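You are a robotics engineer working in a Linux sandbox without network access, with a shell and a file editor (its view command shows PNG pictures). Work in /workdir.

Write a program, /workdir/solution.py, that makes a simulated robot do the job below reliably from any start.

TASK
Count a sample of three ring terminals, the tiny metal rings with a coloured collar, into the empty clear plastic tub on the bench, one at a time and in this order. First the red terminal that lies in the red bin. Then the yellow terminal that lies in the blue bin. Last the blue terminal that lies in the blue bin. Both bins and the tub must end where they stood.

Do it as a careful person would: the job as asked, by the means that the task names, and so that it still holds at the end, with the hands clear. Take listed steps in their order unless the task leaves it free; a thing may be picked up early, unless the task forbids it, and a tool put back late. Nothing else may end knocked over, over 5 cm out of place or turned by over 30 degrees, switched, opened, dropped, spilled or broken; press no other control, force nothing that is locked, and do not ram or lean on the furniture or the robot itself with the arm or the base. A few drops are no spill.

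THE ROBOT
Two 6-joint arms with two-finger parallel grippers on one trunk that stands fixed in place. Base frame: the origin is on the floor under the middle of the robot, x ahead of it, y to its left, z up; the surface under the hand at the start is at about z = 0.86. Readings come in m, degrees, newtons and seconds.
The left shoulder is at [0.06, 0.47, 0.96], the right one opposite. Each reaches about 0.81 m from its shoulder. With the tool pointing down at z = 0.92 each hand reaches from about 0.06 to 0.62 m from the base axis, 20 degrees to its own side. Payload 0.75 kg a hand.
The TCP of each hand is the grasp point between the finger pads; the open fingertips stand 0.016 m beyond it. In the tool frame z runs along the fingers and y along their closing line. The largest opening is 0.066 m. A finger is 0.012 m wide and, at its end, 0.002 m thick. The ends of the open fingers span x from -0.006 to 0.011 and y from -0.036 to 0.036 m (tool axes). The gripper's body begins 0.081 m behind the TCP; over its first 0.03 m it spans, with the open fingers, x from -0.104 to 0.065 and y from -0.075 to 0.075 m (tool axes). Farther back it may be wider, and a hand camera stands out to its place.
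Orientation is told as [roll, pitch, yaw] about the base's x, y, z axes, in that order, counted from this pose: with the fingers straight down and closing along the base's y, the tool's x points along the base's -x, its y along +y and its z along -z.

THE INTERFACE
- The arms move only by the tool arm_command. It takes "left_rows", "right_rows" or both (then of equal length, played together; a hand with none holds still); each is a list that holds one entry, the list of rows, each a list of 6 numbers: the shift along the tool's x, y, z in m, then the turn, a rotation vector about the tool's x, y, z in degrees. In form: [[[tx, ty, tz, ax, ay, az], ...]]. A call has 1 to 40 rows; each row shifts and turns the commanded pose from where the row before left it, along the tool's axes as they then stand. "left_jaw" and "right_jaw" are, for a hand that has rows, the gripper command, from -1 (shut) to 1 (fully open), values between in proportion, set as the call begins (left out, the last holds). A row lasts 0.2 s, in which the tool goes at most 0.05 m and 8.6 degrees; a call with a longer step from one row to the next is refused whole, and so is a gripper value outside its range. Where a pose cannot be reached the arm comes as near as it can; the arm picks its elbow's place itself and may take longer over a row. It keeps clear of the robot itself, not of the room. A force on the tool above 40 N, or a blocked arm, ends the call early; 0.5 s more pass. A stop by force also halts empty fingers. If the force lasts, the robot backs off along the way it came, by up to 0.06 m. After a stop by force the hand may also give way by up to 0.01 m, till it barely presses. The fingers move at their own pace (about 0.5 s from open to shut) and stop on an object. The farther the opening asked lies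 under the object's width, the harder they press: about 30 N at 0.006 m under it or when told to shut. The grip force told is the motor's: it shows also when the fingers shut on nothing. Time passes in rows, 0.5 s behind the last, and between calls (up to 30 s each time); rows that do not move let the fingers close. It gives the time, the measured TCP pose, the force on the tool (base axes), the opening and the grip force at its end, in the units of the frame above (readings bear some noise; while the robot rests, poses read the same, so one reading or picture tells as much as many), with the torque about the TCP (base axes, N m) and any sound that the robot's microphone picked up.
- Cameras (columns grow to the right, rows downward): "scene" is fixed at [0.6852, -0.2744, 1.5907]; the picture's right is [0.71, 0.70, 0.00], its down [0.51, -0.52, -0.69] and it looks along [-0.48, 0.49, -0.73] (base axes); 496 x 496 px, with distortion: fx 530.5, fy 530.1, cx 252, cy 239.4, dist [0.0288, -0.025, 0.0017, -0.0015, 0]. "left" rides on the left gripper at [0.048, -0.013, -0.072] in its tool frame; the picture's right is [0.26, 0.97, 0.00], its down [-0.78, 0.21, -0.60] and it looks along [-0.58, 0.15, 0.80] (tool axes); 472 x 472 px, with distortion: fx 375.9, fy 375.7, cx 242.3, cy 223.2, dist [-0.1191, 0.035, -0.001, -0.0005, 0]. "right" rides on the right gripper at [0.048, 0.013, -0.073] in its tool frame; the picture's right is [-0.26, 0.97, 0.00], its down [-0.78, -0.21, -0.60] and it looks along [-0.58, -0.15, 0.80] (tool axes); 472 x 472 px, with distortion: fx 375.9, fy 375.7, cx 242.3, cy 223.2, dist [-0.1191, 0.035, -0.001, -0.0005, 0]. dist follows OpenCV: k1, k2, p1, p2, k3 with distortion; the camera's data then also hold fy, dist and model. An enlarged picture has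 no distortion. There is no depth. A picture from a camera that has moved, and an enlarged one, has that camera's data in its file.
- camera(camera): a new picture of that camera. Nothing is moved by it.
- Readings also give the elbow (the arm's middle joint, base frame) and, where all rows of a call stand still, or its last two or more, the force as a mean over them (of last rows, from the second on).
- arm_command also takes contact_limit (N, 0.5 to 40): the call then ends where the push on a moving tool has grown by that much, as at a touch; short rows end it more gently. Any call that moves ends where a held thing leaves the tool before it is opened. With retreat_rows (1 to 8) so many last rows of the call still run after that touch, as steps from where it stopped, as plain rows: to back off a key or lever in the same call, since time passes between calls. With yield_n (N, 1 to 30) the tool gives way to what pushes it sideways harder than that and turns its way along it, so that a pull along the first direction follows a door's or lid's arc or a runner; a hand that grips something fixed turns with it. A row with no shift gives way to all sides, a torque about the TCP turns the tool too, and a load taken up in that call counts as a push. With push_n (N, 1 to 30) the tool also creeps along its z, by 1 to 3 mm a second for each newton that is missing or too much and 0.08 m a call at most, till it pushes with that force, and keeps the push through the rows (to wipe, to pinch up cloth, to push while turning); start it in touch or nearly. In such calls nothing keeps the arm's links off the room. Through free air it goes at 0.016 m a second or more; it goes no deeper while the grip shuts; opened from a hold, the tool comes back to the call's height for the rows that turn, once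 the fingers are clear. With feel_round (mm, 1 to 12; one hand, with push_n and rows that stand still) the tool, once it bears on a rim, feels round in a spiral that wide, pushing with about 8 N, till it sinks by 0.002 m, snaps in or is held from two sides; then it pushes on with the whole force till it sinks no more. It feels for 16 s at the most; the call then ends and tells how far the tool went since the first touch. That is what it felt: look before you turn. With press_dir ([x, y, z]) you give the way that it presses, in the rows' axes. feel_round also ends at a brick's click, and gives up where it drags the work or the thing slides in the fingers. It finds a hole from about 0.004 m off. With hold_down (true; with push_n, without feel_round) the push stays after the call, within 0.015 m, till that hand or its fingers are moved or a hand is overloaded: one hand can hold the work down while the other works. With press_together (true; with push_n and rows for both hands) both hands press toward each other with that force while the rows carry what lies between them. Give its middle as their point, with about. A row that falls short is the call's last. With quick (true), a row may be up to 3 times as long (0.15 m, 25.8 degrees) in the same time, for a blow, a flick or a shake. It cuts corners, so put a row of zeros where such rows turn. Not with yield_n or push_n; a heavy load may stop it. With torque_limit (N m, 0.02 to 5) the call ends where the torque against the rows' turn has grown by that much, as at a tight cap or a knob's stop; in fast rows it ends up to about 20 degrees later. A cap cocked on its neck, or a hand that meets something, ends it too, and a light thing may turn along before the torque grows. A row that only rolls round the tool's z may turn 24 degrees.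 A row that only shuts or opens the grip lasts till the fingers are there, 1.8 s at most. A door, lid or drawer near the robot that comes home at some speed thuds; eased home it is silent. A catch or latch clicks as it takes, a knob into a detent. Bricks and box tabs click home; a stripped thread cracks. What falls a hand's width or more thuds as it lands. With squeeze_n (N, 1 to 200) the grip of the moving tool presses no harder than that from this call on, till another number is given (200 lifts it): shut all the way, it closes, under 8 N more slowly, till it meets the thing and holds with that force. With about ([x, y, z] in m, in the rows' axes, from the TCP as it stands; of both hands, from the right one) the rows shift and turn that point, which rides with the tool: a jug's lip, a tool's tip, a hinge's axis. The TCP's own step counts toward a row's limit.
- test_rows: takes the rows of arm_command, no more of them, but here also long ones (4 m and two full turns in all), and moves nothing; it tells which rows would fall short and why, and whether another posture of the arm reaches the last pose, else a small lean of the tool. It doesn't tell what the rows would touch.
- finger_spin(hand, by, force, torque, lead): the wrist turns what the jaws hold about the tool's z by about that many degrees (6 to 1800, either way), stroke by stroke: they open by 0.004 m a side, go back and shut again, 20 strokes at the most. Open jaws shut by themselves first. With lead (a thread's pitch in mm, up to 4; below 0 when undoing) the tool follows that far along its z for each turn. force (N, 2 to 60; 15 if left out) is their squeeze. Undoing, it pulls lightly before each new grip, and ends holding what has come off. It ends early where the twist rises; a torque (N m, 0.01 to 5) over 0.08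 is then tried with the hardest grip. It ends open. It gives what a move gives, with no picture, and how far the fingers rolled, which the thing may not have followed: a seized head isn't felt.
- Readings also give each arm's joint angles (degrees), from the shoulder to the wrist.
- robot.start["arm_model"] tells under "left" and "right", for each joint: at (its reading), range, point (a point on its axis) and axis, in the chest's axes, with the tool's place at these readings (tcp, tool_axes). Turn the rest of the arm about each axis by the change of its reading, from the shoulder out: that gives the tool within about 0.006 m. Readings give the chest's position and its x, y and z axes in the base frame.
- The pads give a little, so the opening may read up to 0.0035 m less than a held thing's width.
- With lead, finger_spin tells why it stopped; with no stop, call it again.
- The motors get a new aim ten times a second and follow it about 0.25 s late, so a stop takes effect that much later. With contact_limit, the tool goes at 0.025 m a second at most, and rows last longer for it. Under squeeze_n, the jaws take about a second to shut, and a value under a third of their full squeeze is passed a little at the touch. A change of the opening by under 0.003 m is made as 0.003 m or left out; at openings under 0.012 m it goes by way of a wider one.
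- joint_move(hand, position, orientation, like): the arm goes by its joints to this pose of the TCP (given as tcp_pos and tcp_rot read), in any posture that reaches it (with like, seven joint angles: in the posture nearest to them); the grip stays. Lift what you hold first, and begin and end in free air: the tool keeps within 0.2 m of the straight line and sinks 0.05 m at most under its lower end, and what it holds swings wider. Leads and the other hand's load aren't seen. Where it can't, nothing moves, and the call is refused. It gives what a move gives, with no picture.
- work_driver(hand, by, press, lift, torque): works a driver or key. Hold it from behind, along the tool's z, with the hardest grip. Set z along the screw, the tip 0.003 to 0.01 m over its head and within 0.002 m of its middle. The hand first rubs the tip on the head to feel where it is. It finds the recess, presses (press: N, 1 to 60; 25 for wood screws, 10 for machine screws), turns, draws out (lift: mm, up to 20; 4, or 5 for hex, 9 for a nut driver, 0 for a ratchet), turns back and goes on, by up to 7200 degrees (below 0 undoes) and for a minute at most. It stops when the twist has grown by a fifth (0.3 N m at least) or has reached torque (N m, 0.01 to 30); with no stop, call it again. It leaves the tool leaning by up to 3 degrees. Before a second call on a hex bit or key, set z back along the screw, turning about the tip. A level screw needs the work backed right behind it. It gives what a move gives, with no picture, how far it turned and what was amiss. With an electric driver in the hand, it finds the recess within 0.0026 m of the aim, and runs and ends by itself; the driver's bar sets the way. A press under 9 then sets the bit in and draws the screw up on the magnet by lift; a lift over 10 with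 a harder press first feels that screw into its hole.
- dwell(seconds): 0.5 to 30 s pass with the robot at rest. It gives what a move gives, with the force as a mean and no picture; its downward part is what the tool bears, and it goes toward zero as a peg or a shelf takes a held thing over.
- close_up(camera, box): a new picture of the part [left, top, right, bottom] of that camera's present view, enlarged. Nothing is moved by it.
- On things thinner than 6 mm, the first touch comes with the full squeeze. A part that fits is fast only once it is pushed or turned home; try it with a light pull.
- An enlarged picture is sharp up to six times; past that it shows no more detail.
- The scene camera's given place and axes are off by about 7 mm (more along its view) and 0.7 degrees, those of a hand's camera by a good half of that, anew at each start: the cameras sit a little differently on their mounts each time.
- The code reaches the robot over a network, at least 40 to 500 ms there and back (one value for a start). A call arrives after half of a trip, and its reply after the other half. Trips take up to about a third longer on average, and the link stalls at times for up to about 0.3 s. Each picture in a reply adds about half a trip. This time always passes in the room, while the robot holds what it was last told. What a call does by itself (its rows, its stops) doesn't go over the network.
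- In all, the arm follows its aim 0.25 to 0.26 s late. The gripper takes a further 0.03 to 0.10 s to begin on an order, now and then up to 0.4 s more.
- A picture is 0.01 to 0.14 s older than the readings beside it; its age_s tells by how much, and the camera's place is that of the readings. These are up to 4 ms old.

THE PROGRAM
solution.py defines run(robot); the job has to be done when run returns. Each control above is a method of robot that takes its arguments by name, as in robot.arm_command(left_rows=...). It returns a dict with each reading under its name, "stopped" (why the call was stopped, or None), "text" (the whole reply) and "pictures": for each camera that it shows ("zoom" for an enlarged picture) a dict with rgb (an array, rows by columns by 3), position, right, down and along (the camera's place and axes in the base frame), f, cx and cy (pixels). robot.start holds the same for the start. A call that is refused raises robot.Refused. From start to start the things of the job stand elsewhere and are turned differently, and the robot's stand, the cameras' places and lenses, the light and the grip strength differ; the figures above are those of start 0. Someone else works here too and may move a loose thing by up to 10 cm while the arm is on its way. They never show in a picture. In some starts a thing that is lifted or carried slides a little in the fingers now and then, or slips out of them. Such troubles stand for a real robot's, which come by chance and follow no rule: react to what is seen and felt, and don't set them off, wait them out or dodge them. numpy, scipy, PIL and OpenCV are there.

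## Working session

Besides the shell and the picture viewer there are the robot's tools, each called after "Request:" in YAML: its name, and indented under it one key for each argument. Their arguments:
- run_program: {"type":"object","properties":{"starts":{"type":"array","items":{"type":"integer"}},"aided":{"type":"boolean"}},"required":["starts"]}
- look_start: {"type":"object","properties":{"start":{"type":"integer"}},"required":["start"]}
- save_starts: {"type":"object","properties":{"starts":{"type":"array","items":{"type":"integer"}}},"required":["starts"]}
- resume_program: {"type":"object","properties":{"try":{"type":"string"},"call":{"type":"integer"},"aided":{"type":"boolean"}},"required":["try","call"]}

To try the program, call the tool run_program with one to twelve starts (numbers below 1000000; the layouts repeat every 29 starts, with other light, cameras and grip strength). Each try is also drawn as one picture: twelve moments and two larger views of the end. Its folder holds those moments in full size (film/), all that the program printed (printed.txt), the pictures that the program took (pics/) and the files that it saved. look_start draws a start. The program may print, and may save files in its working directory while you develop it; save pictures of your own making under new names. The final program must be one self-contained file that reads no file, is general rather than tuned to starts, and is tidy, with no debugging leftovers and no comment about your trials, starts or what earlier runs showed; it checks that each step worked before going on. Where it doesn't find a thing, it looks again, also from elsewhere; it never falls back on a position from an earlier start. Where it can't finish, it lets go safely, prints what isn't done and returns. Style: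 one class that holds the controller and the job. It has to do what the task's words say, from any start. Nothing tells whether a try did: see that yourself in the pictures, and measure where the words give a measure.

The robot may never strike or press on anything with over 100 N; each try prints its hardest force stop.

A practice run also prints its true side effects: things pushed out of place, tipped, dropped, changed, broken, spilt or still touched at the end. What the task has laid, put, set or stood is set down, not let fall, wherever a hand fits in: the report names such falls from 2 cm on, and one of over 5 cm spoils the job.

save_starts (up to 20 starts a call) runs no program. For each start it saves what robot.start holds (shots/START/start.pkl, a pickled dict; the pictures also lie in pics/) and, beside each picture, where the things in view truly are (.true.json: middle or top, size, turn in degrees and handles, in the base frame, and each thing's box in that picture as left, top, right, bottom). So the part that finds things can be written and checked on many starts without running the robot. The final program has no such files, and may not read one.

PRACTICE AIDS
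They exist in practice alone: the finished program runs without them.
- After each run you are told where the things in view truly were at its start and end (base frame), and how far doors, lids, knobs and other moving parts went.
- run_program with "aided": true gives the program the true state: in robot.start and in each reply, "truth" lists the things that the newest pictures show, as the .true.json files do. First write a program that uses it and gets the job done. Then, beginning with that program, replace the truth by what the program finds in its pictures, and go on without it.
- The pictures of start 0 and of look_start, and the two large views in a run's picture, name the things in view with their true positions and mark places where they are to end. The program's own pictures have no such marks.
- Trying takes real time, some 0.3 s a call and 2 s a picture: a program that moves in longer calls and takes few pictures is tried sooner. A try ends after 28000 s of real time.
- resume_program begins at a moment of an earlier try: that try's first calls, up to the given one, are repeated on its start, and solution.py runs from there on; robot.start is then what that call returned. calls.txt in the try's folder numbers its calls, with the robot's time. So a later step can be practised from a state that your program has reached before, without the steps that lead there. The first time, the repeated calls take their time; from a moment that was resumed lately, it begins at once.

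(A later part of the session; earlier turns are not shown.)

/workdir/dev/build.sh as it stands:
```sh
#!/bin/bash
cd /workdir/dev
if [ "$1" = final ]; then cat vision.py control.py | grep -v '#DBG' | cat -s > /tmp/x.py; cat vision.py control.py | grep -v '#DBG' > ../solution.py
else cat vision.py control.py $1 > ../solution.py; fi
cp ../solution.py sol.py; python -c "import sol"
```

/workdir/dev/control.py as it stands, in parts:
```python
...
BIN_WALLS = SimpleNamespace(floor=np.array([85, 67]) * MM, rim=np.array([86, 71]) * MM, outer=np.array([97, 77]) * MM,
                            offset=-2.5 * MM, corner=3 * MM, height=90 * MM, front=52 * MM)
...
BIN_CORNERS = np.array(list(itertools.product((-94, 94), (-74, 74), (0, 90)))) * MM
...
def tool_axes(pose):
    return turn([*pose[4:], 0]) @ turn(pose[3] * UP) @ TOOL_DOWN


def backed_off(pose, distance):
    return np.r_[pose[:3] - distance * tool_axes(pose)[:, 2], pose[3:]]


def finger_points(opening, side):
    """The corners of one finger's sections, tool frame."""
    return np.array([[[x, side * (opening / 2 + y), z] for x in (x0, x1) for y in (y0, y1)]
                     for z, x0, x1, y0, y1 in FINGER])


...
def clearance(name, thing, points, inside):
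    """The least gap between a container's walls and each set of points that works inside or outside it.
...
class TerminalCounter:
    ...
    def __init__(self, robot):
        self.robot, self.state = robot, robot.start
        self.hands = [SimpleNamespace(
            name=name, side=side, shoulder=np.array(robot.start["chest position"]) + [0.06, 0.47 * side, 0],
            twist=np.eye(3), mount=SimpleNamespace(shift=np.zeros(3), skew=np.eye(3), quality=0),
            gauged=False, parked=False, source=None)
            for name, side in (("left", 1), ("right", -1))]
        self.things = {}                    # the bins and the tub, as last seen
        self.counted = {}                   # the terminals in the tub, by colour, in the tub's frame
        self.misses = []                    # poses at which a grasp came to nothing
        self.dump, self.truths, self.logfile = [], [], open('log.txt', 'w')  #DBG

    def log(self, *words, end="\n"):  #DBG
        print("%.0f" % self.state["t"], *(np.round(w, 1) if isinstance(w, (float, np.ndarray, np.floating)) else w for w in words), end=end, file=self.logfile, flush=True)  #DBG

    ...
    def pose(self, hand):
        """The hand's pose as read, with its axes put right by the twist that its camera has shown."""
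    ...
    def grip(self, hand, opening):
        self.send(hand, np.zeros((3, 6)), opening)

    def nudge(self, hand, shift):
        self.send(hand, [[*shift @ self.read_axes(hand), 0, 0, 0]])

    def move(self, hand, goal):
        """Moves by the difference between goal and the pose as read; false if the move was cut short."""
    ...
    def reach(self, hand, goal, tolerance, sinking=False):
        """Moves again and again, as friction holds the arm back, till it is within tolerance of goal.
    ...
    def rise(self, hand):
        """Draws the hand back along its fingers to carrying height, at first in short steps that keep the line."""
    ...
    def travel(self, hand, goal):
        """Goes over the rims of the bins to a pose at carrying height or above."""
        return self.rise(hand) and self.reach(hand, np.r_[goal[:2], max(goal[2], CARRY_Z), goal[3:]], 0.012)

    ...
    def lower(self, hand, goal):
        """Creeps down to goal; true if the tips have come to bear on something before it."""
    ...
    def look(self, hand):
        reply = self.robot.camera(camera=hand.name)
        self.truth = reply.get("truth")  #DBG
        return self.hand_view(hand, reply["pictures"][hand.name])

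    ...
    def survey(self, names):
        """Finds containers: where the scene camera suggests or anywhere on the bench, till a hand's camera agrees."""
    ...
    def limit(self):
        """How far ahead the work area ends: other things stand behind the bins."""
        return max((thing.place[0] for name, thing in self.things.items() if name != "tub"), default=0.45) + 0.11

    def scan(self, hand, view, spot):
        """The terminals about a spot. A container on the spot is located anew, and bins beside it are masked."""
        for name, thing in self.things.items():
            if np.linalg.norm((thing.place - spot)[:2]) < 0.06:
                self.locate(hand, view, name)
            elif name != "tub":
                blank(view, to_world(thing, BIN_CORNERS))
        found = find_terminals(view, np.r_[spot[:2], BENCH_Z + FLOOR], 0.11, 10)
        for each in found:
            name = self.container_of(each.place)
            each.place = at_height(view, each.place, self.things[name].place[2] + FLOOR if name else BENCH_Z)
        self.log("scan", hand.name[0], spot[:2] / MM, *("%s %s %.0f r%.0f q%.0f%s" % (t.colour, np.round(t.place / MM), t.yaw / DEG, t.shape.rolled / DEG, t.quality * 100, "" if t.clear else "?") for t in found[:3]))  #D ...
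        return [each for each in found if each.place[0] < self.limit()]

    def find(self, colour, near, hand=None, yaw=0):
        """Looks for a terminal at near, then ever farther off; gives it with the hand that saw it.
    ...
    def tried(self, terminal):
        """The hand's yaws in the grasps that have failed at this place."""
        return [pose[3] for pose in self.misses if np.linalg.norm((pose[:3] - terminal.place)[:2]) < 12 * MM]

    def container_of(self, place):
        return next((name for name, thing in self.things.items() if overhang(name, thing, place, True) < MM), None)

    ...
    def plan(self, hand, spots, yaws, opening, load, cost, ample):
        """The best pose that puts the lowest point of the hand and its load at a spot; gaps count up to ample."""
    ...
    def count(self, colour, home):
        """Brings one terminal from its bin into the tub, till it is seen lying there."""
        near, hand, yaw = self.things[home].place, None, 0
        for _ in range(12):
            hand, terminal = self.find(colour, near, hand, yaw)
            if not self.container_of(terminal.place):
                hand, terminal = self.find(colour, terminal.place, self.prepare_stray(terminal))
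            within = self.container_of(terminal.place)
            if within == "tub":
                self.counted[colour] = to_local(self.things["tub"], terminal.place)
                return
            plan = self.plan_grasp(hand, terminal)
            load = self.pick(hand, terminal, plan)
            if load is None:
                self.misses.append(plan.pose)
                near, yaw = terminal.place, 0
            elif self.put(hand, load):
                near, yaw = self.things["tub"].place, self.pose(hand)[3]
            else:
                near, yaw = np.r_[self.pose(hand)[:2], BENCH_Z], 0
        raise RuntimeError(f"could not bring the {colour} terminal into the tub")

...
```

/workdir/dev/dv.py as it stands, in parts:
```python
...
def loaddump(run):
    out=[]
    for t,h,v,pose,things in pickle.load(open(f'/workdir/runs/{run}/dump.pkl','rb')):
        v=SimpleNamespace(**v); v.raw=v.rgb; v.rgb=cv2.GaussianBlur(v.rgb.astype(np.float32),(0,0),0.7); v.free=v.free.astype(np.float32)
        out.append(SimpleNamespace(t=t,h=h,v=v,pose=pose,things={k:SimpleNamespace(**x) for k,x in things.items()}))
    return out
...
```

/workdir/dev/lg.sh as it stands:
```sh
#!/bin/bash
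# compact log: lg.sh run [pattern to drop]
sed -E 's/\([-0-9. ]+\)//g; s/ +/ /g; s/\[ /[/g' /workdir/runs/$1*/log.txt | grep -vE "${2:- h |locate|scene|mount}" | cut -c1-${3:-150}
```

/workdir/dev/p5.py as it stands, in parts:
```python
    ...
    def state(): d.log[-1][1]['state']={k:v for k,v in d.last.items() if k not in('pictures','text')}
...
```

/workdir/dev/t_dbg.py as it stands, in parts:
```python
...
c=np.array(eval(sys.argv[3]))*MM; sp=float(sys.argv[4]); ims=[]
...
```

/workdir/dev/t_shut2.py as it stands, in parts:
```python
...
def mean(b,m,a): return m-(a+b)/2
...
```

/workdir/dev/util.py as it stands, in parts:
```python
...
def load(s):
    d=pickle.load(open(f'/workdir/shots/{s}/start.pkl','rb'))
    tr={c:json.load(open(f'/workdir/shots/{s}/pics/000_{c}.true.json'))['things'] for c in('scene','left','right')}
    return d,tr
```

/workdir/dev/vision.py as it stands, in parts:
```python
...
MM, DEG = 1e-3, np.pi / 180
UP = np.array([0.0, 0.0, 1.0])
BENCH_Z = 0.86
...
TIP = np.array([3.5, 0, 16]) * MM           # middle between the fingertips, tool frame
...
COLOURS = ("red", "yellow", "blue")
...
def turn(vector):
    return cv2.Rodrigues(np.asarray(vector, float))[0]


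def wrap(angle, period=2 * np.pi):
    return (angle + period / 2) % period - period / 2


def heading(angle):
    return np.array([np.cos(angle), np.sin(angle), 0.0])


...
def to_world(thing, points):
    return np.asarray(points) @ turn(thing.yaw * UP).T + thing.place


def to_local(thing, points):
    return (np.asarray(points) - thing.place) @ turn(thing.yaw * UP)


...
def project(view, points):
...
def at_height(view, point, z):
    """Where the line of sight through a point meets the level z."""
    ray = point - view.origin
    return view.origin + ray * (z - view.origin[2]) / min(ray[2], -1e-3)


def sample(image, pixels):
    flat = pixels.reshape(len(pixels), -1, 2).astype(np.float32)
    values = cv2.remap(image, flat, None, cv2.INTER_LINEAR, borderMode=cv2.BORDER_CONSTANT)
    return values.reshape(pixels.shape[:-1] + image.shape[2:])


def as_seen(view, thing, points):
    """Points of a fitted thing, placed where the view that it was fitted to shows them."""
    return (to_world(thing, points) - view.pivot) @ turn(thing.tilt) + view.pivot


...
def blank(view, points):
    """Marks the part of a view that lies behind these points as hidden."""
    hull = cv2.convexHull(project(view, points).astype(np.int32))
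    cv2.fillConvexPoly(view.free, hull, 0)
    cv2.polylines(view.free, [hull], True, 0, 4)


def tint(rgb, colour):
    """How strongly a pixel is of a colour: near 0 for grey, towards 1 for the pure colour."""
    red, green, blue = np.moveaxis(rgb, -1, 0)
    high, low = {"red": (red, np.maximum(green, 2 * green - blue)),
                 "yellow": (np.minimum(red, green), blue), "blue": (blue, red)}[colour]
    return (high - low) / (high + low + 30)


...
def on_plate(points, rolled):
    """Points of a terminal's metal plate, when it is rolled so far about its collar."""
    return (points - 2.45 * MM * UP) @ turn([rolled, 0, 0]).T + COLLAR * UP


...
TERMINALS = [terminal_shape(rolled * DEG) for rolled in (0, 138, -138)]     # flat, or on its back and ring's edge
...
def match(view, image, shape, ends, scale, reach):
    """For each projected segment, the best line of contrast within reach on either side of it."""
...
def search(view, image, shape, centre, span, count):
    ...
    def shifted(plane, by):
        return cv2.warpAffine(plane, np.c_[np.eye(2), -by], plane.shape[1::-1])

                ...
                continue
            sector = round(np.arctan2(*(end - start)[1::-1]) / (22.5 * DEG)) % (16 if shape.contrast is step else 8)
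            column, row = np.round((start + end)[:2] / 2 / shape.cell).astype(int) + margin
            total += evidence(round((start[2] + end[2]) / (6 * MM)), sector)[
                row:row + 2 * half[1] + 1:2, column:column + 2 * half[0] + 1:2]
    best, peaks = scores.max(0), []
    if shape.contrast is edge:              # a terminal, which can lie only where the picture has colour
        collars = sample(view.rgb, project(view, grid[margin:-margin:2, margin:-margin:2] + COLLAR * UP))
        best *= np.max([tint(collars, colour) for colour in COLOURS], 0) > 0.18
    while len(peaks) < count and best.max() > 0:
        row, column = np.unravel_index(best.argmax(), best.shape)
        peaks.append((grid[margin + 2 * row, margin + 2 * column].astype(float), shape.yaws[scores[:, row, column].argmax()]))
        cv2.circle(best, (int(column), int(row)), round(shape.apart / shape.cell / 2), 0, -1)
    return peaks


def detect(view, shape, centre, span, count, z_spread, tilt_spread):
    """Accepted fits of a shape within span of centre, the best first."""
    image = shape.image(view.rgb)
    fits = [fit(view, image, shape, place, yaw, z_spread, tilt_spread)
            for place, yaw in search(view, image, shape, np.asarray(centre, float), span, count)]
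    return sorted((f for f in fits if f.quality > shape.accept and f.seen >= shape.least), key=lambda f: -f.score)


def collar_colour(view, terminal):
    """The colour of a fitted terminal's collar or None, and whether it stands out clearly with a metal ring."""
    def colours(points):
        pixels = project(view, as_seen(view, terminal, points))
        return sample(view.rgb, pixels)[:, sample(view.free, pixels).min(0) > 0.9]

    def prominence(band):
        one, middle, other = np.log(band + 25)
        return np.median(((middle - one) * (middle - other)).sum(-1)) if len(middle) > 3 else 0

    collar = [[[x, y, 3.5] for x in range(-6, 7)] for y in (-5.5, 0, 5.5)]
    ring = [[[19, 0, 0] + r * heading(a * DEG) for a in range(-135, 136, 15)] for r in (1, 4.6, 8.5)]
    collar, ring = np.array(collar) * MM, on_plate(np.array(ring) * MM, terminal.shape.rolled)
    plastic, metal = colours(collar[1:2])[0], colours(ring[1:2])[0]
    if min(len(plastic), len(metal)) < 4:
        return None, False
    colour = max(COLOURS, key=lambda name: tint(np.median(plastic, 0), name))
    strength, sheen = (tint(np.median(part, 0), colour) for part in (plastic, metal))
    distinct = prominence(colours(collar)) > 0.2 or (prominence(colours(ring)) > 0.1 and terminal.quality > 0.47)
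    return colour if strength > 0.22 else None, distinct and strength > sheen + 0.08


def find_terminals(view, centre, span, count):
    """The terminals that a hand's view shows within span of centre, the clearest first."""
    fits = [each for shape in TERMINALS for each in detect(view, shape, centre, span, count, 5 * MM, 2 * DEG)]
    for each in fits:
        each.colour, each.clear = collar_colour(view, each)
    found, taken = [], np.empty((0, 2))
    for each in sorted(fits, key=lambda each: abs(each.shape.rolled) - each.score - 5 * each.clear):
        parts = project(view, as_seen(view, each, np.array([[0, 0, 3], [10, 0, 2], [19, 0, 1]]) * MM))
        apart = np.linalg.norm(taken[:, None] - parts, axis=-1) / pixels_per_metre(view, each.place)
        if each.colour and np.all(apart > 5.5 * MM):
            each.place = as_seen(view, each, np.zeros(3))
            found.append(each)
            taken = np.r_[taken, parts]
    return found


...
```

View /workdir/m.png

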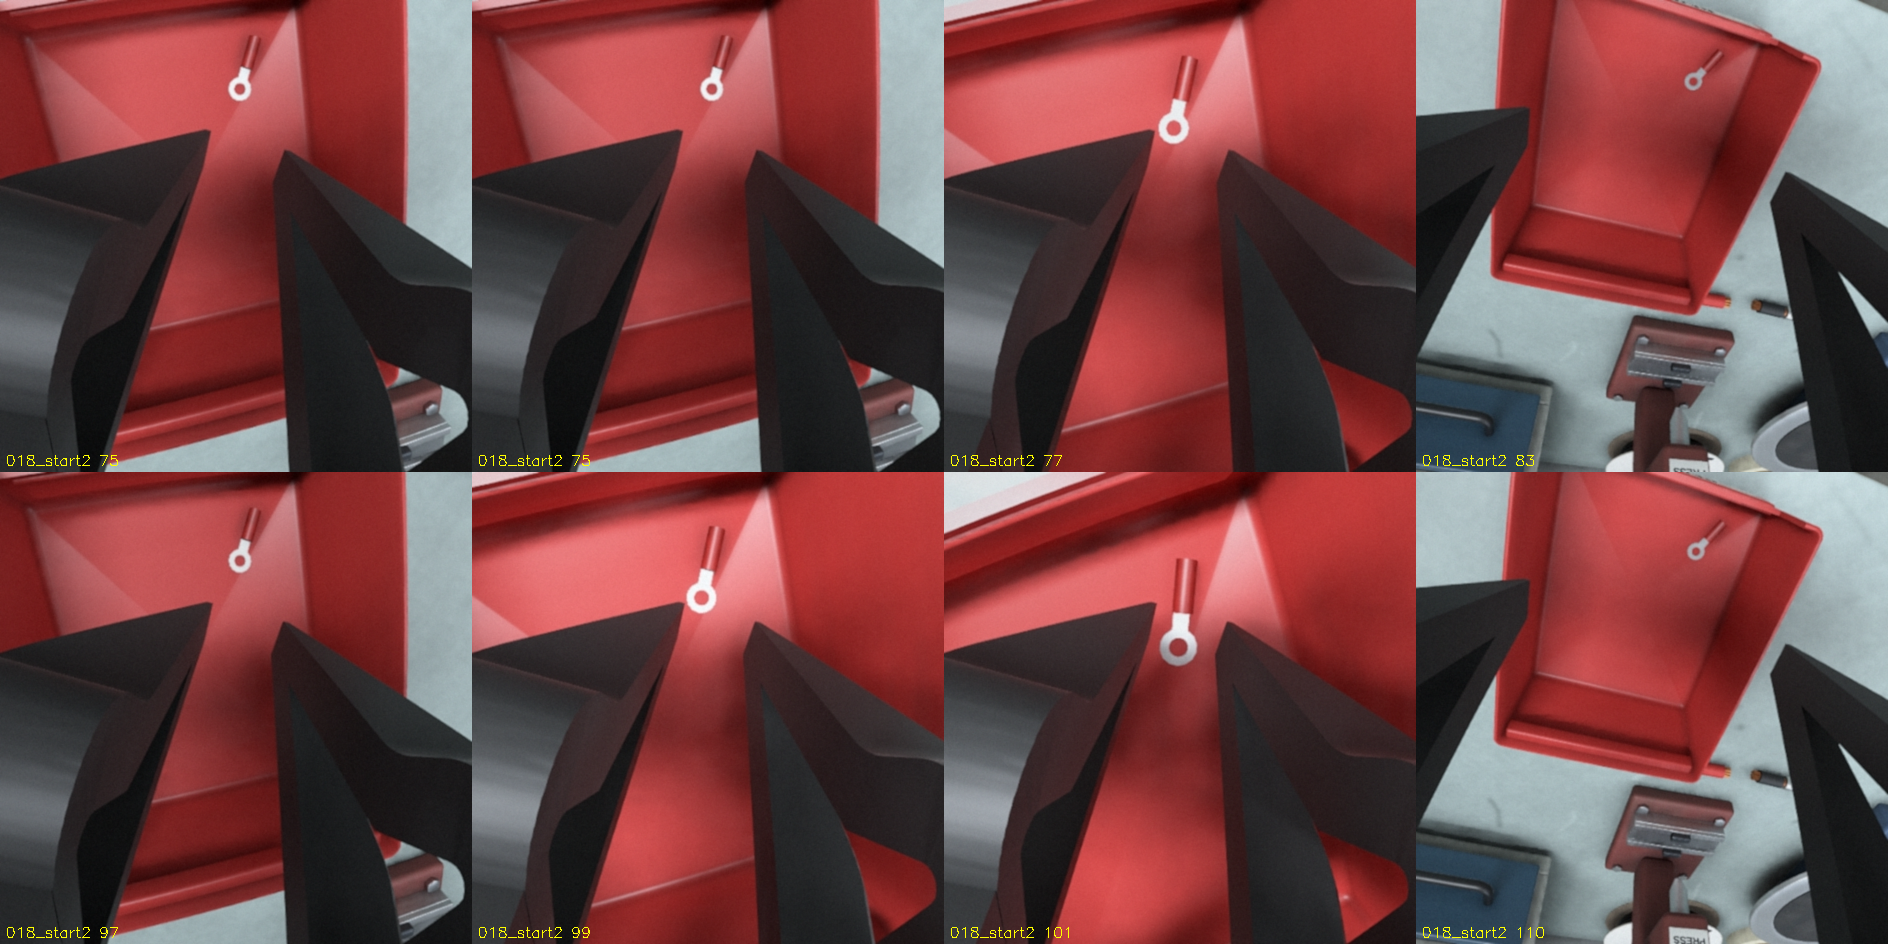

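```bash
cd /workdir/dev; ./build.sh; cat t_dbg.py; cat > t_d2.py <<'E'
from dv import *
run,t,x,y,span=sys.argv[1],*map(float,sys.argv[2:6])
d=min(loaddump(run),key=lambda d:abs(d.t-t)); v=d.v
for sh in TERMINALS:
    for f in detect(v,sh,np.array([x,y,864])*MM,span*MM,3,5*MM,2*DEG):
        px=project(v,as_seen(v,f,np.array([[[x,y,3.25+np.sqrt(9.6-y*y)*.9] for x in range(-6,7)] for y in (-2,-1,0,1,2)])*MM)); c=np.median(sample(v.rgb,px),1)
        print(round(sh.rolled/DEG),f.place/MM,round(f.yaw/DEG),'q%.2f'%f.quality,collar_colour(v,f),[round(float(x),2) for x in tint(c,'red')],c[2])
E
python t_d2.py 018_start2 77 303 307 14; python t_d2.py 018_start2 101 304 304 9
```

```text
from dv import *
L=loaddump(sys.argv[1]); d=min(L,key=lambda d:abs(d.t-float(sys.argv[2]))); v=d.v
c=np.array(eval(sys.argv[3]))*MM; sp=float(sys.argv[4]); ims=[]
for sh in TERMINALS:
    sh.accept=0
    for f in detect(v,sh,c,sp,10,5*MM,2*DEG)[:int(sys.argv[5])]:
        print(round(sh.rolled/DEG),f.place/MM,round(f.yaw/DEG),'s%.1f q%.2f n%d'%(f.score,f.quality,f.seen),collar_colour(v,f))
        img=draw(v,f.shape,f.place,f.yaw,f.tilt,sc=2); p=(project(v,as_seen(v,f,np.array([0.008,0,0.003])))*2).astype(int)
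        ims.append(cv2.getRectSubPix(img,(260,260),(float(p[0]),float(p[1]))))
save(ims,int(sys.argv[5]))
0 [303.  305.1 864.7] -24 q0.64 (None, np.True_) [0.4, 0.21, 0.25, 0.39, 0.49] [214.2 121.2 123.2]
0 [306.8 313.4 866. ] -52 q0.39 (None, np.False_) [0.26, 0.23, 0.21, 0.22, 0.22] [229.9 144.1 147.9]
0 [300.9 297.2 864.6] 3 q0.38 ('red', np.False_) [0.36, 0.37, 0.37, 0.38, 0.37] [220.8  93.1  93.9]
138 [302.8 307.7 860.7] -29 q0.42 (None, np.True_) [0.41, 0.23, 0.24, 0.37, 0.47] [219.8 130.1 132.4]
138 [294.  311.7 863.9] -36 q0.33 ('red', np.False_) [0.39, 0.39, 0.39, 0.39, 0.4] [215.   86.2  87.7]
-138 [302.5 308.2 861.8] -22 q0.53 (None, np.True_) [0.38, 0.2, 0.27, 0.41, 0.48] [210.7 113.5 115.1]
-138 [316.3 300.8 861.6] 161 q0.41 (None, np.False_) [0.06, 0.0, 0.03, 0.07, 0.04] [232.  217.7 220.4]
-138 [307.9 313.9 866. ] -49 q0.35 (None, np.False_) [0.26, 0.23, 0.21, 0.22, 0.22] [229.9 143.9 147.8]
0 [302.4 305.4 865.9] -24 q0.71 (None, np.True_) [0.42, 0.19, 0.24, 0.39, 0.5] [217.9 127.9 130. ]
0 [300.8 297.5 865.7] 1 q0.47 ('red', np.True_) [0.35, 0.36, 0.36, 0.36, 0.36] [229.  100.3 100.9]
0 [307.9 312.6 865.3] -52 q0.43 ('red', np.False_) [0.26, 0.23, 0.24, 0.24, 0.24] [234.4 138.1 140.9]
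138 [303.6 306.5 860.4] -29 q0.48 (None, np.True_) [0.42, 0.19, 0.23, 0.38, 0.49] [221.2 133.2 136.1]
138 [295.3 310.6 862. ] -30 q0.33 ('red', np.False_) [0.38, 0.36, 0.35, 0.39, 0.38] [224.   99.7 100.3]
138 [307.7 312.4 859.9] -51 q0.30 ('red', np.False_) [0.39, 0.36, 0.26, 0.23, 0.23] [233.5 131.4 134.2]
-138 [303.8 306.8 860.1] -22 q0.60 (None, np.True_) [0.39, 0.18, 0.27, 0.4, 0.5] [214.3 118.2 120.6]
-138 [307.3 313.6 868.1] -51 q0.39 ('red', np.False_) [0.24, 0.22, 0.23, 0.23, 0.24] [234.8 142.4 145.9]
-138 [299.7 297.4 864.7] 6 q0.31 ('red', np.False_) [0.35, 0.35, 0.35, 0.35, 0.36] [229.7 102.2 103.1]
```

```bash
cd /workdir/dev; python - <<'E'
s=open('vision.py').read()
s=s.replace('''        best *= np.max([tint(collars, colour) for colour in COLOURS], 0) > 0.18
''','''        best *= cv2.dilate(np.max([tint(collars, colour) for colour in COLOURS], 0), np.ones((3, 3))) > 0.2
''')
old=s[s.index("    collar = [[[x, y, 3.5]"):s.index("def find_terminals")]
new='''    def collar(offsets):
        return colours(np.array([[[x, y, 3.3] for x in range(-6, 7)] for y in offsets]) * MM)

    ring = [[[19, 0, 0] + r * heading(a * DEG) for a in range(-135, 136, 15)] for r in (1, 4.6, 8.5)]
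    ring = on_plate(np.array(ring) * MM, terminal.shape.rolled)
    plastic, metal = collar((-2, -1, 0, 1, 2)), colours(ring[1:2])
    if min(plastic.shape[1], metal.shape[1]) < 4:
        return None, False
    plastic, metal = (np.median(part, 1).mean(0) for part in (plastic, metal))
    colour = max(COLOURS, key=lambda name: tint(plastic, name))
    distinct = (prominence(collar((-5.5, 0, 5.5))) > 0.2
                or (prominence(colours(ring)) > 0.1 and terminal.quality > 0.47))
    strength = tint(plastic, colour)
    return colour if strength > 0.2 else None, distinct and strength > tint(metal, colour) + 0.08


'''
s=s.replace(old,new)
open('vision.py','w').write(s)
E
./build.sh; python t_d2.py 018_start2 77 303 307 14 | head -3; cat t_roll.py; cat t_term.py | head -50
```

```text
0 [303.  305.1 864.7] -24 q0.64 ('red', np.True_) [0.4, 0.21, 0.25, 0.39, 0.49] [214.2 121.2 123.2]
0 [306.8 313.4 866. ] -52 q0.39 ('red', np.False_) [0.26, 0.23, 0.21, 0.22, 0.22] [229.9 144.1 147.9]
0 [300.9 297.2 864.6] 3 q0.38 ('red', np.False_) [0.36, 0.37, 0.37, 0.38, 0.37] [220.8  93.1  93.9]
from dv import *
import time,sys
L=loaddump(sys.argv[1])
for d in L:
    v=d.v; tip=d.pose[:3]; ax=tool_axes(d.pose); h=tip[2]-0.864
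    if h>0.14: c=tip+ax@OPEN_SIGHT; sp=0.11; n=10
    else: c=tip+ax[:,2]*h/-ax[2,2]; sp=0.006+0.15*h; n=3
    c[2]=0.864; t0=time.time()
    print('%.0f h%.0f'%(d.t,h*1e3),*("%s %s %.0f r%.0f q%.0f" % (t.colour, np.round(t.place / MM), t.yaw / DEG, t.shape.rolled / DEG, t.quality * 100) for t in find_terminals(v,c,sp,n)),'%.1fs'%(time.time()-t0))
from viz import *
R=[]
for n,(s,tag,cam,v,tr) in enumerate(D):
    if cam=='scene' or not tr: continue
    if not tag.endswith(('bin_open','term_0.97','term_0.915','term_low','released','tub_end','_z','start')): continue
    v=prep(v); T=[t for t in tr if 'terminal' in t['name']]
    c=v.pivot+[0.07 if 'bin' in tag or tag=='start' else 0.01,0,0]; c[2]=0.864
    if tag=='start' and s>9: continue
    F=detect(v,TERMINAL,c,0.08,6,0.005,3*DEG)
    for k,f in enumerate(F):
        m=to_world(f,[0.0085,0,0]); ok=any(np.linalg.norm(m[:2]-t['centre'][:2])<0.035 and abs(wrap(f.yaw-(t['yaw']+90)*DEG))<10*DEG for t in T)
        R.append((n,s,tag,cam,ok,f,collar_colour(v,f),k))
pickle.dump(R,open('tt.pkl','wb'))
```

```bash
cd /workdir/dev; cat > t_reg.py <<'E'
from dv import *
import re
def test(run):
    D=loaddump(run); T=pickle.load(open(f'/workdir/runs/{run}/truths.pkl','rb')); n=0; o=''
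    scans={int(m[1]):np.array(m[2].split(),float)*MM for l in open(f'/workdir/runs/{run}/log.txt') if (m:=re.match(r'(\d+) scan . \[(.*?)\]',l))}
    for d,tr in zip(D,T):
        if round(d.t) not in scans or tr is None: continue
        tr=sum(tr.values(),[]) if isinstance(tr,dict) else tr; c=np.r_[scans[round(d.t)],0.864]
        for k,th in d.things.items():
            if k!='tub' and np.linalg.norm((th.place-c)[:2])>0.06: blank(d.v,to_world(th,BIN_CORNERS))
        true=[(np.array(t['centre'])-0.0085*heading((t['yaw']+90)*DEG),(t['yaw']+90)*DEG) for t in tr if 'terminal' in t['name'] and np.linalg.norm((t['centre']-c)[:2])<0.11]
        F=find_terminals(d.v,c,0.11,10); used=set()
        for p,y in true:
            n+=1; m=[f for f in F if np.linalg.norm((f.place-p)[:2])<0.028 and abs(wrap(f.yaw-y))<15*DEG]; m.sort(key=lambda f:(not f.clear,np.linalg.norm((f.place-p)[:2]))); used|={id(f) for f in m}
            if not m: o+=' MISS%.0f'%d.t
            elif not m[0].clear: o+=' faint%.0f%s'%(d.t,m[0].colour[0])
        o+=''.join(' FALSE%.0f%s%s'%(d.t,f.colour[0],np.round((f.place-c)[:2]*1e3)) for f in F if f.clear and id(f) not in used)
    print(run,n,o,flush=True)
for r in sys.argv[1:]: test(r)
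E
(python t_reg.py 021_start{3,4,5} > /tmp/a.txt & python t_reg.py 021_start{6,7,8,9,16} > /tmp/b.txt; wait); cat /tmp/a.txt /tmp/b.txt
```

```text
021_start3 12  faint120b faint148b
021_start4 26  FALSE241b[-101.  -78.] FALSE241b[-101.  -59.] FALSE280b[-97. -36.] FALSE355b[-97. -43.]
021_start5 10  MISS91 FALSE91r[-10. -22.]
021_start6 11 
021_start7 12 
021_start8 10  MISS100 FALSE100r[ 39. -18.]
021_start9 10 
021_start16 10  MISS244
```

```bash
cd /workdir/dev; python dv.py 021_start5:91 021_start8:100 021_start16:244 021_start3:120; for a in "5 91" "8 100" "16 244"; do set -- $a; grep "^$2 " ../runs/021_start$1/log.txt | cut -c1-200; done
```

```text
91 locate tub l [255.8  33.4 856.5] moved [ 9.7 -2.4 -4.5] drift -0.3 twist [ 2.9 -1.3  0.5] s 24 81
91 locate tub l [255.1  38.3 857.4] moved [-0.8  5.   0.9] drift 0.2 twist [ 4.  -1.3  0.3] s 31 81
91 scan l [246.1  35.8] red [252.  35. 861.] -110 r0 q69
100 locate tub l [316.4  42.  857.9] moved [ 6.5  3.2 -1.1] drift 3.0 twist [-1.8  0.  -1.2] s 37 81
100 locate tub l [314.4  41.7 858. ] moved [-1.9 -0.3  0.1] drift 0.2 twist [-1.8  0.5 -1.4] s 47 81
100 scan l [309.9  38.8] red [312.  37. 862.] -17 r0 q35
244 locate tub r [373.4  78.8 860. ] moved [ 1.7 11.   4.5] drift -4.1 twist [4.  1.7 4.2] s 12 79
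244 scan r [371.6  67.7] red [372.  81. 864.] -94 r0 q58 blue [324.  93. 864.] 86 r138 q48 yellow [353.  93. 864.] 88 r0 q36
```

View /workdir/m.png

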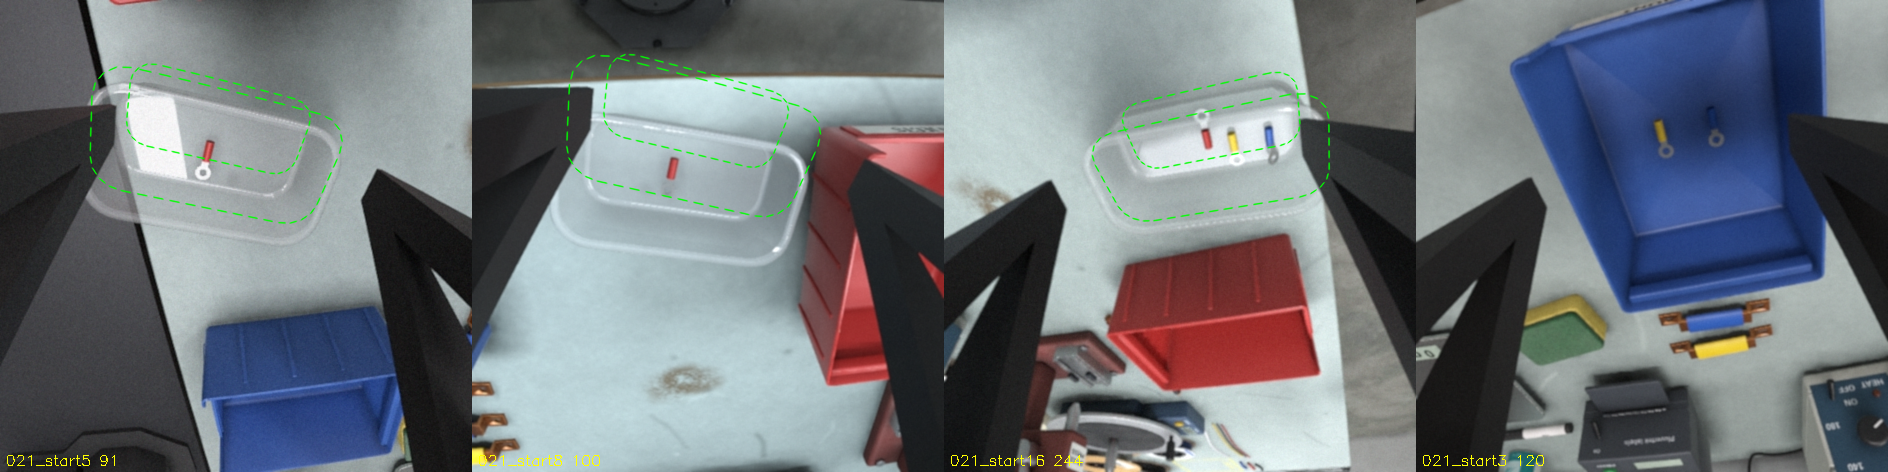

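```bash
cd /workdir/dev; python - <<'E'
s=open('control.py').read()
s=s.replace('''        return [each for each in found if each.place[0] < self.limit()]
''','''        return [each for each in found if each.place[0] < self.limit() and self.in_sight(view, each.place)]

    def in_sight(self, view, place):
        """False for a place that lies in a bin's wall or behind it."""
        ray = np.linspace(place, at_height(view, place, BENCH_Z + BIN_WALLS.height), 10)
        return all(clearance(name, thing, ray, name == self.container_of(place)) > 2 * MM
                   for name, thing in self.things.items() if name != "tub")
''')
s=s.replace('''        return [pose[3] for pose in self.misses if np.linalg.norm((pose[:3] - terminal.place)[:2]) < 12 * MM]
''','''        name, place = self.address(terminal.place)
        return [yaw for other, spot, yaw in self.misses if other == name and np.linalg.norm(spot - place) < 10 * MM]

    def address(self, place):
        """A place as its container and the spot in it, which stay the same when the container is shifted."""
        name = self.container_of(place)
        return name, (to_local(self.things[name], place) if name else place)[:2]
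''')
s=s.replace("self.misses.append(plan.pose)","self.misses.append((*self.address(terminal.place), plan.pose[3]))")
s=s.replace("# poses at which a grasp came to nothing","# container, spot and the hand's yaw of each grasp that came to nothing")
s=s.replace('''"" if t.clear else "?") for t in found[:3]))''','''"" if t.clear else "?") for t in found if self.in_sight(view, t.place)))''')
open('control.py','w').write(s)
E
./build.sh
```

```text
(no output)
```

Request:
run_program:
  starts: [4,8]
  aided: true

```text
start 4: the program ran to its end; ended at 270 s after 192 calls; force stops 0; side effects: none; picture: runs/023_start4/film.png
truly, at the start (base frame, m): ring terminal middle [0.371, 0.22, 0.867], turned -90.0 degrees; weighing tub middle [0.319, 0.04, 0.89], turned -98.0 degrees; ring terminal middle [0.37, -0.24, 0.867], turned -90.0 degrees; ring terminal middle [0.37, -0.2, 0.867], turned -90.0 degrees; blue COUNT bin middle [0.37, -0.22, 0.905], turned -90.0 degrees; red REJECTS bin middle [0.37, 0.22, 0.905], turned -90.0 degrees; sleeved busbar middle [0.535, -0.235, 0.869], turned -92.0 degrees; press lever middle [0.618, 0.294, 1.14], turned to -0.0 degrees (shut 0.0, open 70.0); sleeved busbar middle [0.587, -0.235, 0.869], turned -92.0 degrees; test splice middle [0.527, 0.3, 0.868], turned -89.0 degrees; press ram middle [0.615, 0.33, 1.015], slid to -0.0 (shut 0.0, open 0.038)
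truly, at the end (base frame, m): ring terminal middle [0.312, 0.04, 0.867], turned 83.0 degrees; weighing tub middle [0.319, 0.04, 0.89], turned -98.0 degrees; ring terminal middle [0.318, 0.016, 0.867], turned -96.0 degrees; ring terminal middle [0.314, 0.071, 0.867], turned -149.0 degrees; red REJECTS bin middle [0.374, 0.222, 0.905], turned -89.0 degrees; blue COUNT bin middle [0.369, -0.221, 0.905], turned -90.0 degrees; sponge middle [0.56, -0.41, 0.876]; digital scale tare button middle [0.564, -0.655, 0.879], slid to -0.0 (shut 0.0, open 0.002); test splice middle [0.527, 0.3, 0.868], turned -89.0 degrees
truly, parts that move: press lever turns from 0 (shut) to 70 (open) degrees: -0 at the start, -0 to -0 on the way, -0 at the end; press ram slides from 0 (shut) to 38 (open) mm: -0 at the start, -0 to -0 on the way, -0 at the end; counter reset button slides from 0 (shut) to 3 (open) mm: -0 at the start, -0 to -0 on the way, -0 at the end; oven tray slides from 0 (shut) to 165 (open) mm: 0 at the start, 0 to 0 on the way, 0 at the end; oven temperature dial turns from 0 (shut) to 240 (open) degrees: 0 at the start, 0 to 0 on the way, 0 at the end; oven switch turns from -25 (shut) to 25 (open) degrees: -25 at the start, -25 to -25 on the way, -25 at the end; printer switch turns from -25 (shut) to 25 (open) degrees: -25 at the start, -25 to -25 on the way, -25 at the end; print button slides from 0 (shut) to 3 (open) mm: -0 at the start, -0 to -0 on the way, -0 at the end
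The red, the yellow and the blue terminal are in the tub.

start 8: the program ran to its end; ended at 312 s after 209 calls; force stops 0; side effects: none; picture: runs/023_start8/film.png
truly, at the start (base frame, m): ring terminal middle [0.371, 0.22, 0.867], turned -90.0 degrees; weighing tub middle [0.293, 0.043, 0.89], turned 75.0 degrees; ring terminal middle [0.37, -0.24, 0.867], turned -90.0 degrees; ring terminal middle [0.37, -0.2, 0.867], turned -90.0 degrees; blue COUNT bin middle [0.37, -0.22, 0.905], turned -90.0 degrees; red REJECTS bin middle [0.37, 0.22, 0.905], turned -90.0 degrees; sleeved busbar middle [0.535, -0.235, 0.869], turned -92.0 degrees; sleeved busbar middle [0.587, -0.235, 0.869], turned -92.0 degrees; sponge middle [0.56, -0.41, 0.876]; press lever middle [0.618, 0.294, 1.14], turned to -0.0 degrees (shut 0.0, open 70.0); test splice middle [0.527, 0.3, 0.868], turned -89.0 degrees; sleeved busbar middle [0.639, -0.235, 0.869], turned -87.0 degrees; press ram middle [0.615, 0.33, 1.015], slid to -0.0 (shut 0.0, open 0.038)
truly, at the end (base frame, m): ring terminal middle [0.298, 0.062, 0.867], turned -11.0 degrees; weighing tub middle [0.292, 0.042, 0.89], turned 75.0 degrees; ring terminal middle [0.289, 0.024, 0.867], turned -105.0 degrees; ring terminal middle [0.288, 0.013, 0.867], turned -101.0 degrees; test splice middle [0.527, 0.45, 0.868], turned -94.0 degrees; blue COUNT bin middle [0.369, -0.22, 0.905], turned -90.0 degrees; red REJECTS bin middle [0.372, 0.218, 0.905], turned -90.0 degrees; sponge middle [0.56, -0.41, 0.876]; digital scale tare button middle [0.564, -0.655, 0.879], slid to -0.0 (shut 0.0, open 0.002); test splice middle [0.527, 0.3, 0.868], turned -89.0 degrees; sleeved busbar middle [0.535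, -0.235, 0.869], turned -92.0 degrees
truly, parts that move: press lever turns from 0 (shut) to 70 (open) degrees: -0 at the start, -0 to -0 on the way, -0 at the end; press ram slides from 0 (shut) to 38 (open) mm: -0 at the start, -0 to -0 on the way, -0 at the end; digital scale tare button slides from 0 (shut) to 2 (open) mm: -0 at the start, -0 to -0 on the way, -0 at the end; oven temperature dial turns from 0 (shut) to 240 (open) degrees: 0 at the start, 0 to 0 on the way, 0 at the end; oven tray slides from 0 (shut) to 165 (open) mm: 0 at the start, 0 to 0 on the way, 0 at the end; oven switch turns from -25 (shut) to 25 (open) degrees: -25 at the start, -25 to -25 on the way, -25 at the end; printer switch turns from -25 (shut) to 25 (open) degrees: -25 at the start, -25 to -25 on the way, -25 at the end; print button slides from 0 (shut) to 3 (open) mm: -0 at the start, -0 to -0 on the way, -0 at the end
The red, the yellow and the blue terminal are in the tub.
```

```bash
cd /workdir/dev; for s in 4 8; do echo == $s; ./lg.sh 023_start$s ' h |scene|mount|locate (red|blue)' 160; done
```

```text
== 4
21 locate tub l [317.7 42.8 857.5] moved [1. 7.8 -2.5] drift 0.0 twist [0.2 -2.1 0.7] s 36 84
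23 scan l [365.4 220.7] red [357. 223. 866.] 2 r0 q72
23 grasp [-4.2 0.3 4. ] 0.0 [2.4 0. 0. ] gap 12.5 open 18.0 score 9.6
38 lost sight at 20.0
46 scan l [363.8 223. ] red [418. 172. 864.] 61 r0 q58
46 grasp [51.6 -47. 7.6] -100.0 [320.6 -25.5 -25.5] gap 4.8 open 22.0 score -12.2
74 at [3.1 -2.7 0.8] [0.1 -0.3 -0.7]76 grip 0.0
88 scan l [365. 220.9] red [423. 166. 864.] 60 r0 q55
88 grasp [55.7 -56.5 8.3] -160.0 [259.7 -23.4 -13.5] gap 4.3 open 13.0 score -21.0
114 at [3.4 -3. 0.3] [-0.1 -0.5 -0.8]116 grip 5.9
128 locate tub l [316. 43.3 857.4] moved [-1.7 0.5 -0.1] drift 0.1 twist [0.4 -1.6 -0.2] s 24 54
128 release [0.1 -5.7 12.2] [-8.5 -3. -5.2] gap 14.3
140 at [-0.1 0.6 -0.2] [0.2 0.1 0. ]
151 locate tub l [317. 41.8 857.9] moved [1. -1.5 0.5] drift -0.6 twist [-0.1 -2. 0.4] s 35 82
151 scan l [316. 43.3] red [319. 40. 862.] 172 r0 q46
161 scan r [357.8 -214.1] yellow [350. -234. 866.] -1 r0 q65 blue [350. -195. 866.] 3 r0 q57
161 grasp [-6.2 -20. 4. ] 0.0 [-0.7 0. 0. ] gap 12.5 open 18.0 score 9.7
180 at [-0. -0.2 0.4] [-0.1 0. -0. ]182 grip 5.9
192 locate tub r [312.3 38.9 859.1] moved [-4.8 -2.9 1.2] drift 1.7 twist [-3.3 -5. 0.5] s 25 70
192 release [-19.9 3.1 6.9] [-8.5 2.1 2.1] gap 12.8
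203 at [-0.5 -0.7 2.6] [0.3 -0.2 -0. ]
213 locate tub r [310.8 38.6 860.1] moved [-1.5 -0.3 1. ] drift 0.5 twist [-2.6 -5.1 0. ] s 32 83
213 scan r [312.3 38.9] red [313. 37. 864.] 172 r0 q40 yellow [302. 15. 864.] -7 r0 q39
220 scan r [358.7 -213.8] blue [353. -196. 868.] 4 r0 q59
220 grasp [-5.2 18.9 4. ] 0.0 [3.5 0. 0. ] gap 12.5 open 18.0 score 9.7
241 at [0.4 -0.3 -0.3] [-0.4 -0.2 0.2]243 grip 6.2
252 locate tub r [312.3 39.1 859.6] moved [1.5 0.5 -0.5] drift 1.9 twist [-3.3 -5.1 0.6] s 25 67
252 release [20.2 3.1 7.2] [-8.5 5.8 1.6] gap 12.9
255 STOP [-4.8 -9. -4.7] [318.3 51.9 951.1] stopped in row 2 (right hand): the held thing left the tool; the commanded pose is now the 
260 locate tub r [310.8 38.4 859.3] moved [-1.5 -0.6 -0.3] drift 0.4 twist [-2.7 -4.9 0.2] s 32 81
260 scan r [312.3 39.1] blue [312. 63. 863.] 119 r-138 q54 yellow [302. 15. 863.] -7 r0 q48 red [313. 37. 863.] 172 r0 q40
== 8
22 locate tub l [299.3 47.7 857.8] moved [-0.4 -0.5 -2.2] drift -0.5 twist [-2.2 0.8 1.4] s 35 78
25 scan l [372.5 223.8] red [364. 225. 863.] 2 r0 q61
25 grasp [-5.3 -0.3 4. ] 0.0 [1.6 0. 0. ] gap 12.5 open 18.0 score 9.6
40 lost sight at 20.0
50 scan l [371.9 225.1] red [419. 192. 864.] 40 r0 q49
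50 grasp [46.6 -32.3 6.8] -90.0 [310.5 -19.1 -19.1] gap 10.0 open 27.0 score 1.6
78 at [2.7 -2.2 1.5] [0.2 -0.8 -0.5]80 grip 15.7
89 locate tub l [297.5 48.4 857.9] moved [-1.8 0.6 0.1] drift -0.9 twist [-2.4 0.8 1.9] s 15 39
89 release [0. 0. 12.8] [-14.8 0. 0. ] gap 14.1
99 at [-0.3 0.2 0.1] [-0.1 0.2 -0.1]
111 locate tub l [299.3 48.1 857.9] moved [1.8 -0.3 0.1] drift 0.5 twist [-2.3 0.8 1.4] s 31 79
111 scan l [297.5 48.4] red [301. 49. 862.] 78 r0 q47
122 scan r [366.6 -216.3] yellow [359. -236. 864.] -0 r0 q59 blue [360. -196. 864.] 1 r0 q49
122 grasp [-5.9 -19.8 4. ] 0.0 [-0.1 0. 0. ] gap 12.5 open 18.0 score 9.7
144 at [0.3 -0.8 0.1] [0.1 0.1 0. ]146 grip 6.2
158 locate tub r [289.7 50.3 857. ] moved [-9.6 2.2 -1. ] drift -0.2 twist [-0.8 1.3 -2.4] s 20 44
158 release [-19.9 3.1 7. ] [-14.8 2.1 2.1] gap 12.8
168 at [0.1 0.7 0.5] [0.2 -0.3 0. ]
180 locate tub r [289.4 51. 858.2] moved [-0.3 0.7 1.2] drift -0.2 twist [-0.6 1.2 -2.2] s 32 79
180 scan r [289.7 50.3] red [295. 64. 862.] 79 r0 q59 yellow [280. 36. 862.] -15 r0 q35
186 scan r [367.6 -215.7] blue [360. -195. 864.] 1 r0 q49
186 grasp [-5.5 19.6 4. ] 0.0 [1. 0. 0.] gap 12.5 open 18.0 score 9.6
210 at [-0.3 -0.5 0.2] [-0.2 -0.3 0.4]212 grip 6.2
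222 STOP [0.4 -0.6 -0.4] [320.7 -95.7 1006.2] stopped in row 5 (right hand): the held thing left the tool; the commanded pose is now the 
227 scan r [320.8 -95.5] blue [384. -99. 860.] -58 r138 q50
234 scan r [383.6 -98.6] blue [386. -100. 860.] -57 r138 q47
234 grasp [-123.3 -133.8 3.2] -180.0 [122.9 -13. -7.5] gap 9.7 open 18.0 score 7.1
264 at [0.7 0.2 -0. ] [-0.1 0.4 0. ]266 grip 6.2
281 locate tub r [289.7 49.5 857.1] moved [0.3 -1.5 -1.2] drift 1.4 twist [-0.5 1.4 -3.8] s 22 43
281 release [-38.9 -5.4 15.3] [-14.8 -11.6 -3.1] gap 14.4
291 at [0.5 -0.4 -0.1] [-0.1 -0.6 0.4]
301 locate tub r [289.5 50.9 858. ] moved [-0.2 1.4 0.9] drift -1.5 twist [-0.7 1.2 -2.2] s 32 80
301 scan r [289.7 49.5] red [295. 63. 862.] 79 r0 q58 yellow [280. 35. 862.] -16 r0 q40 blue [295. 21. 862.] 161 r0 q34
```

```bash
cd /workdir/dev; cat > p13.py <<'E'

class Probe(TerminalCounter):
    def true(self, hand):
        T = self.robot.camera(camera=hand.name)["truth"]
        T = sum(T.values(), []) if isinstance(T, dict) else T
        t = [t for t in T if "terminal" in t["name"] and t["centre"][1] > 0.1]
        b = [t for t in T if "REJ" in t["name"]][0]
        return np.r_[np.array(t[0]["centre"]) / MM, t[0]["yaw"], np.array(b["centre"][:2]) / MM] if t else np.zeros(6)

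    def run(self):
        self.survey(["red bin"])
        # spot on the terminal, hand's turn, lean (about terminal x, about terminal y), drag (terminal frame)
        for spot, dyaw, lean, drag in [((0, 0, 6.3), 0, (0, 0), (0, 20)), ((0, 0, 6.3), 0, (0, 0), (-20, 0)), ((0, 0, 6.3), 0, (22, 0), (0, -20)),
                                       ((19, 0, 0.8), 0, (0, 0), (20, 0)), ((19, 0, 0.8), 0, (-22, 0), (0, 20)), ((0, 0, 6.3), 90, (20, 0), (0, -20)),
                                       ((0, 0, 6.3), 0, (-20, 15), (14, 14)), ((19, 0, 0.8), 90, (20, 0), (0, -20))]:
            while True:
                hand, t = self.find("red", self.things["red bin"].place)
                R = turn(t.yaw * UP)
                pose = np.r_[0, 0, 0, t.yaw + dyaw * DEG, (R @ np.r_[lean, 0])[:2] * DEG]
                pts = (np.concatenate([finger_points(0, s)[0] for s in (1, -1)]) - TIP) @ tool_axes(pose).T
                low = pts[pts[:, 2] < pts[:, 2].min() + 0.5 * MM].mean(0)
                pose[:3] = to_world(t, np.array(spot) * MM) - low
                self.travel(hand, backed_off(pose, 0.125)); self.grip(hand, 0)
                for d in (0.11, 0.055, 0.025):
                    self.reach(hand, backed_off(pose, d), 1.5 * MM + 0.08 * d, sinking=True)
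                    view = self.look(hand)
                    seen = next((e for e in find_terminals(view, t.place, 6 * MM + 0.15 * d, 3) if abs(wrap(e.yaw - t.yaw, np.pi)) < 20 * DEG), None)
                    if not seen: break
                    seen.place = at_height(view, seen.place, t.place[2]); pose[:3] += seen.place - t.place; t = seen
                if seen: break
                print("lost", d)
            a = self.true(hand)
            self.move(hand, backed_off(pose, 6 * MM))
            touch = self.lower(hand, pose[:3] - 8 * MM * UP)
            p0 = self.pose(hand); F0 = self.state["left_force"]
            for k in range(4):
                self.nudge(hand, R @ np.r_[drag, 0] * MM / 4)
            p1 = self.pose(hand); F1 = self.state["left_force"]
            self.rise(hand)
            b = self.true(hand); loc = lambda v: np.round(np.r_[v[:2], 0] @ R)[:2]
            print(spot, dyaw, lean, drag, "touch", touch, np.round((p0 - pose)[:3] / MM, 1), np.round(F0), "hand", loc((p1 - p0) / MM), round((p1 - p0)[2] / MM, 1), np.round(F1), "terminal", loc(b - a), round(b[3] - a[3]), "bin", loc((b - a)[4:]))


def run(robot):
    Probe(robot).run()
E
./build.sh p13.py
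```

```text
(no output)
```

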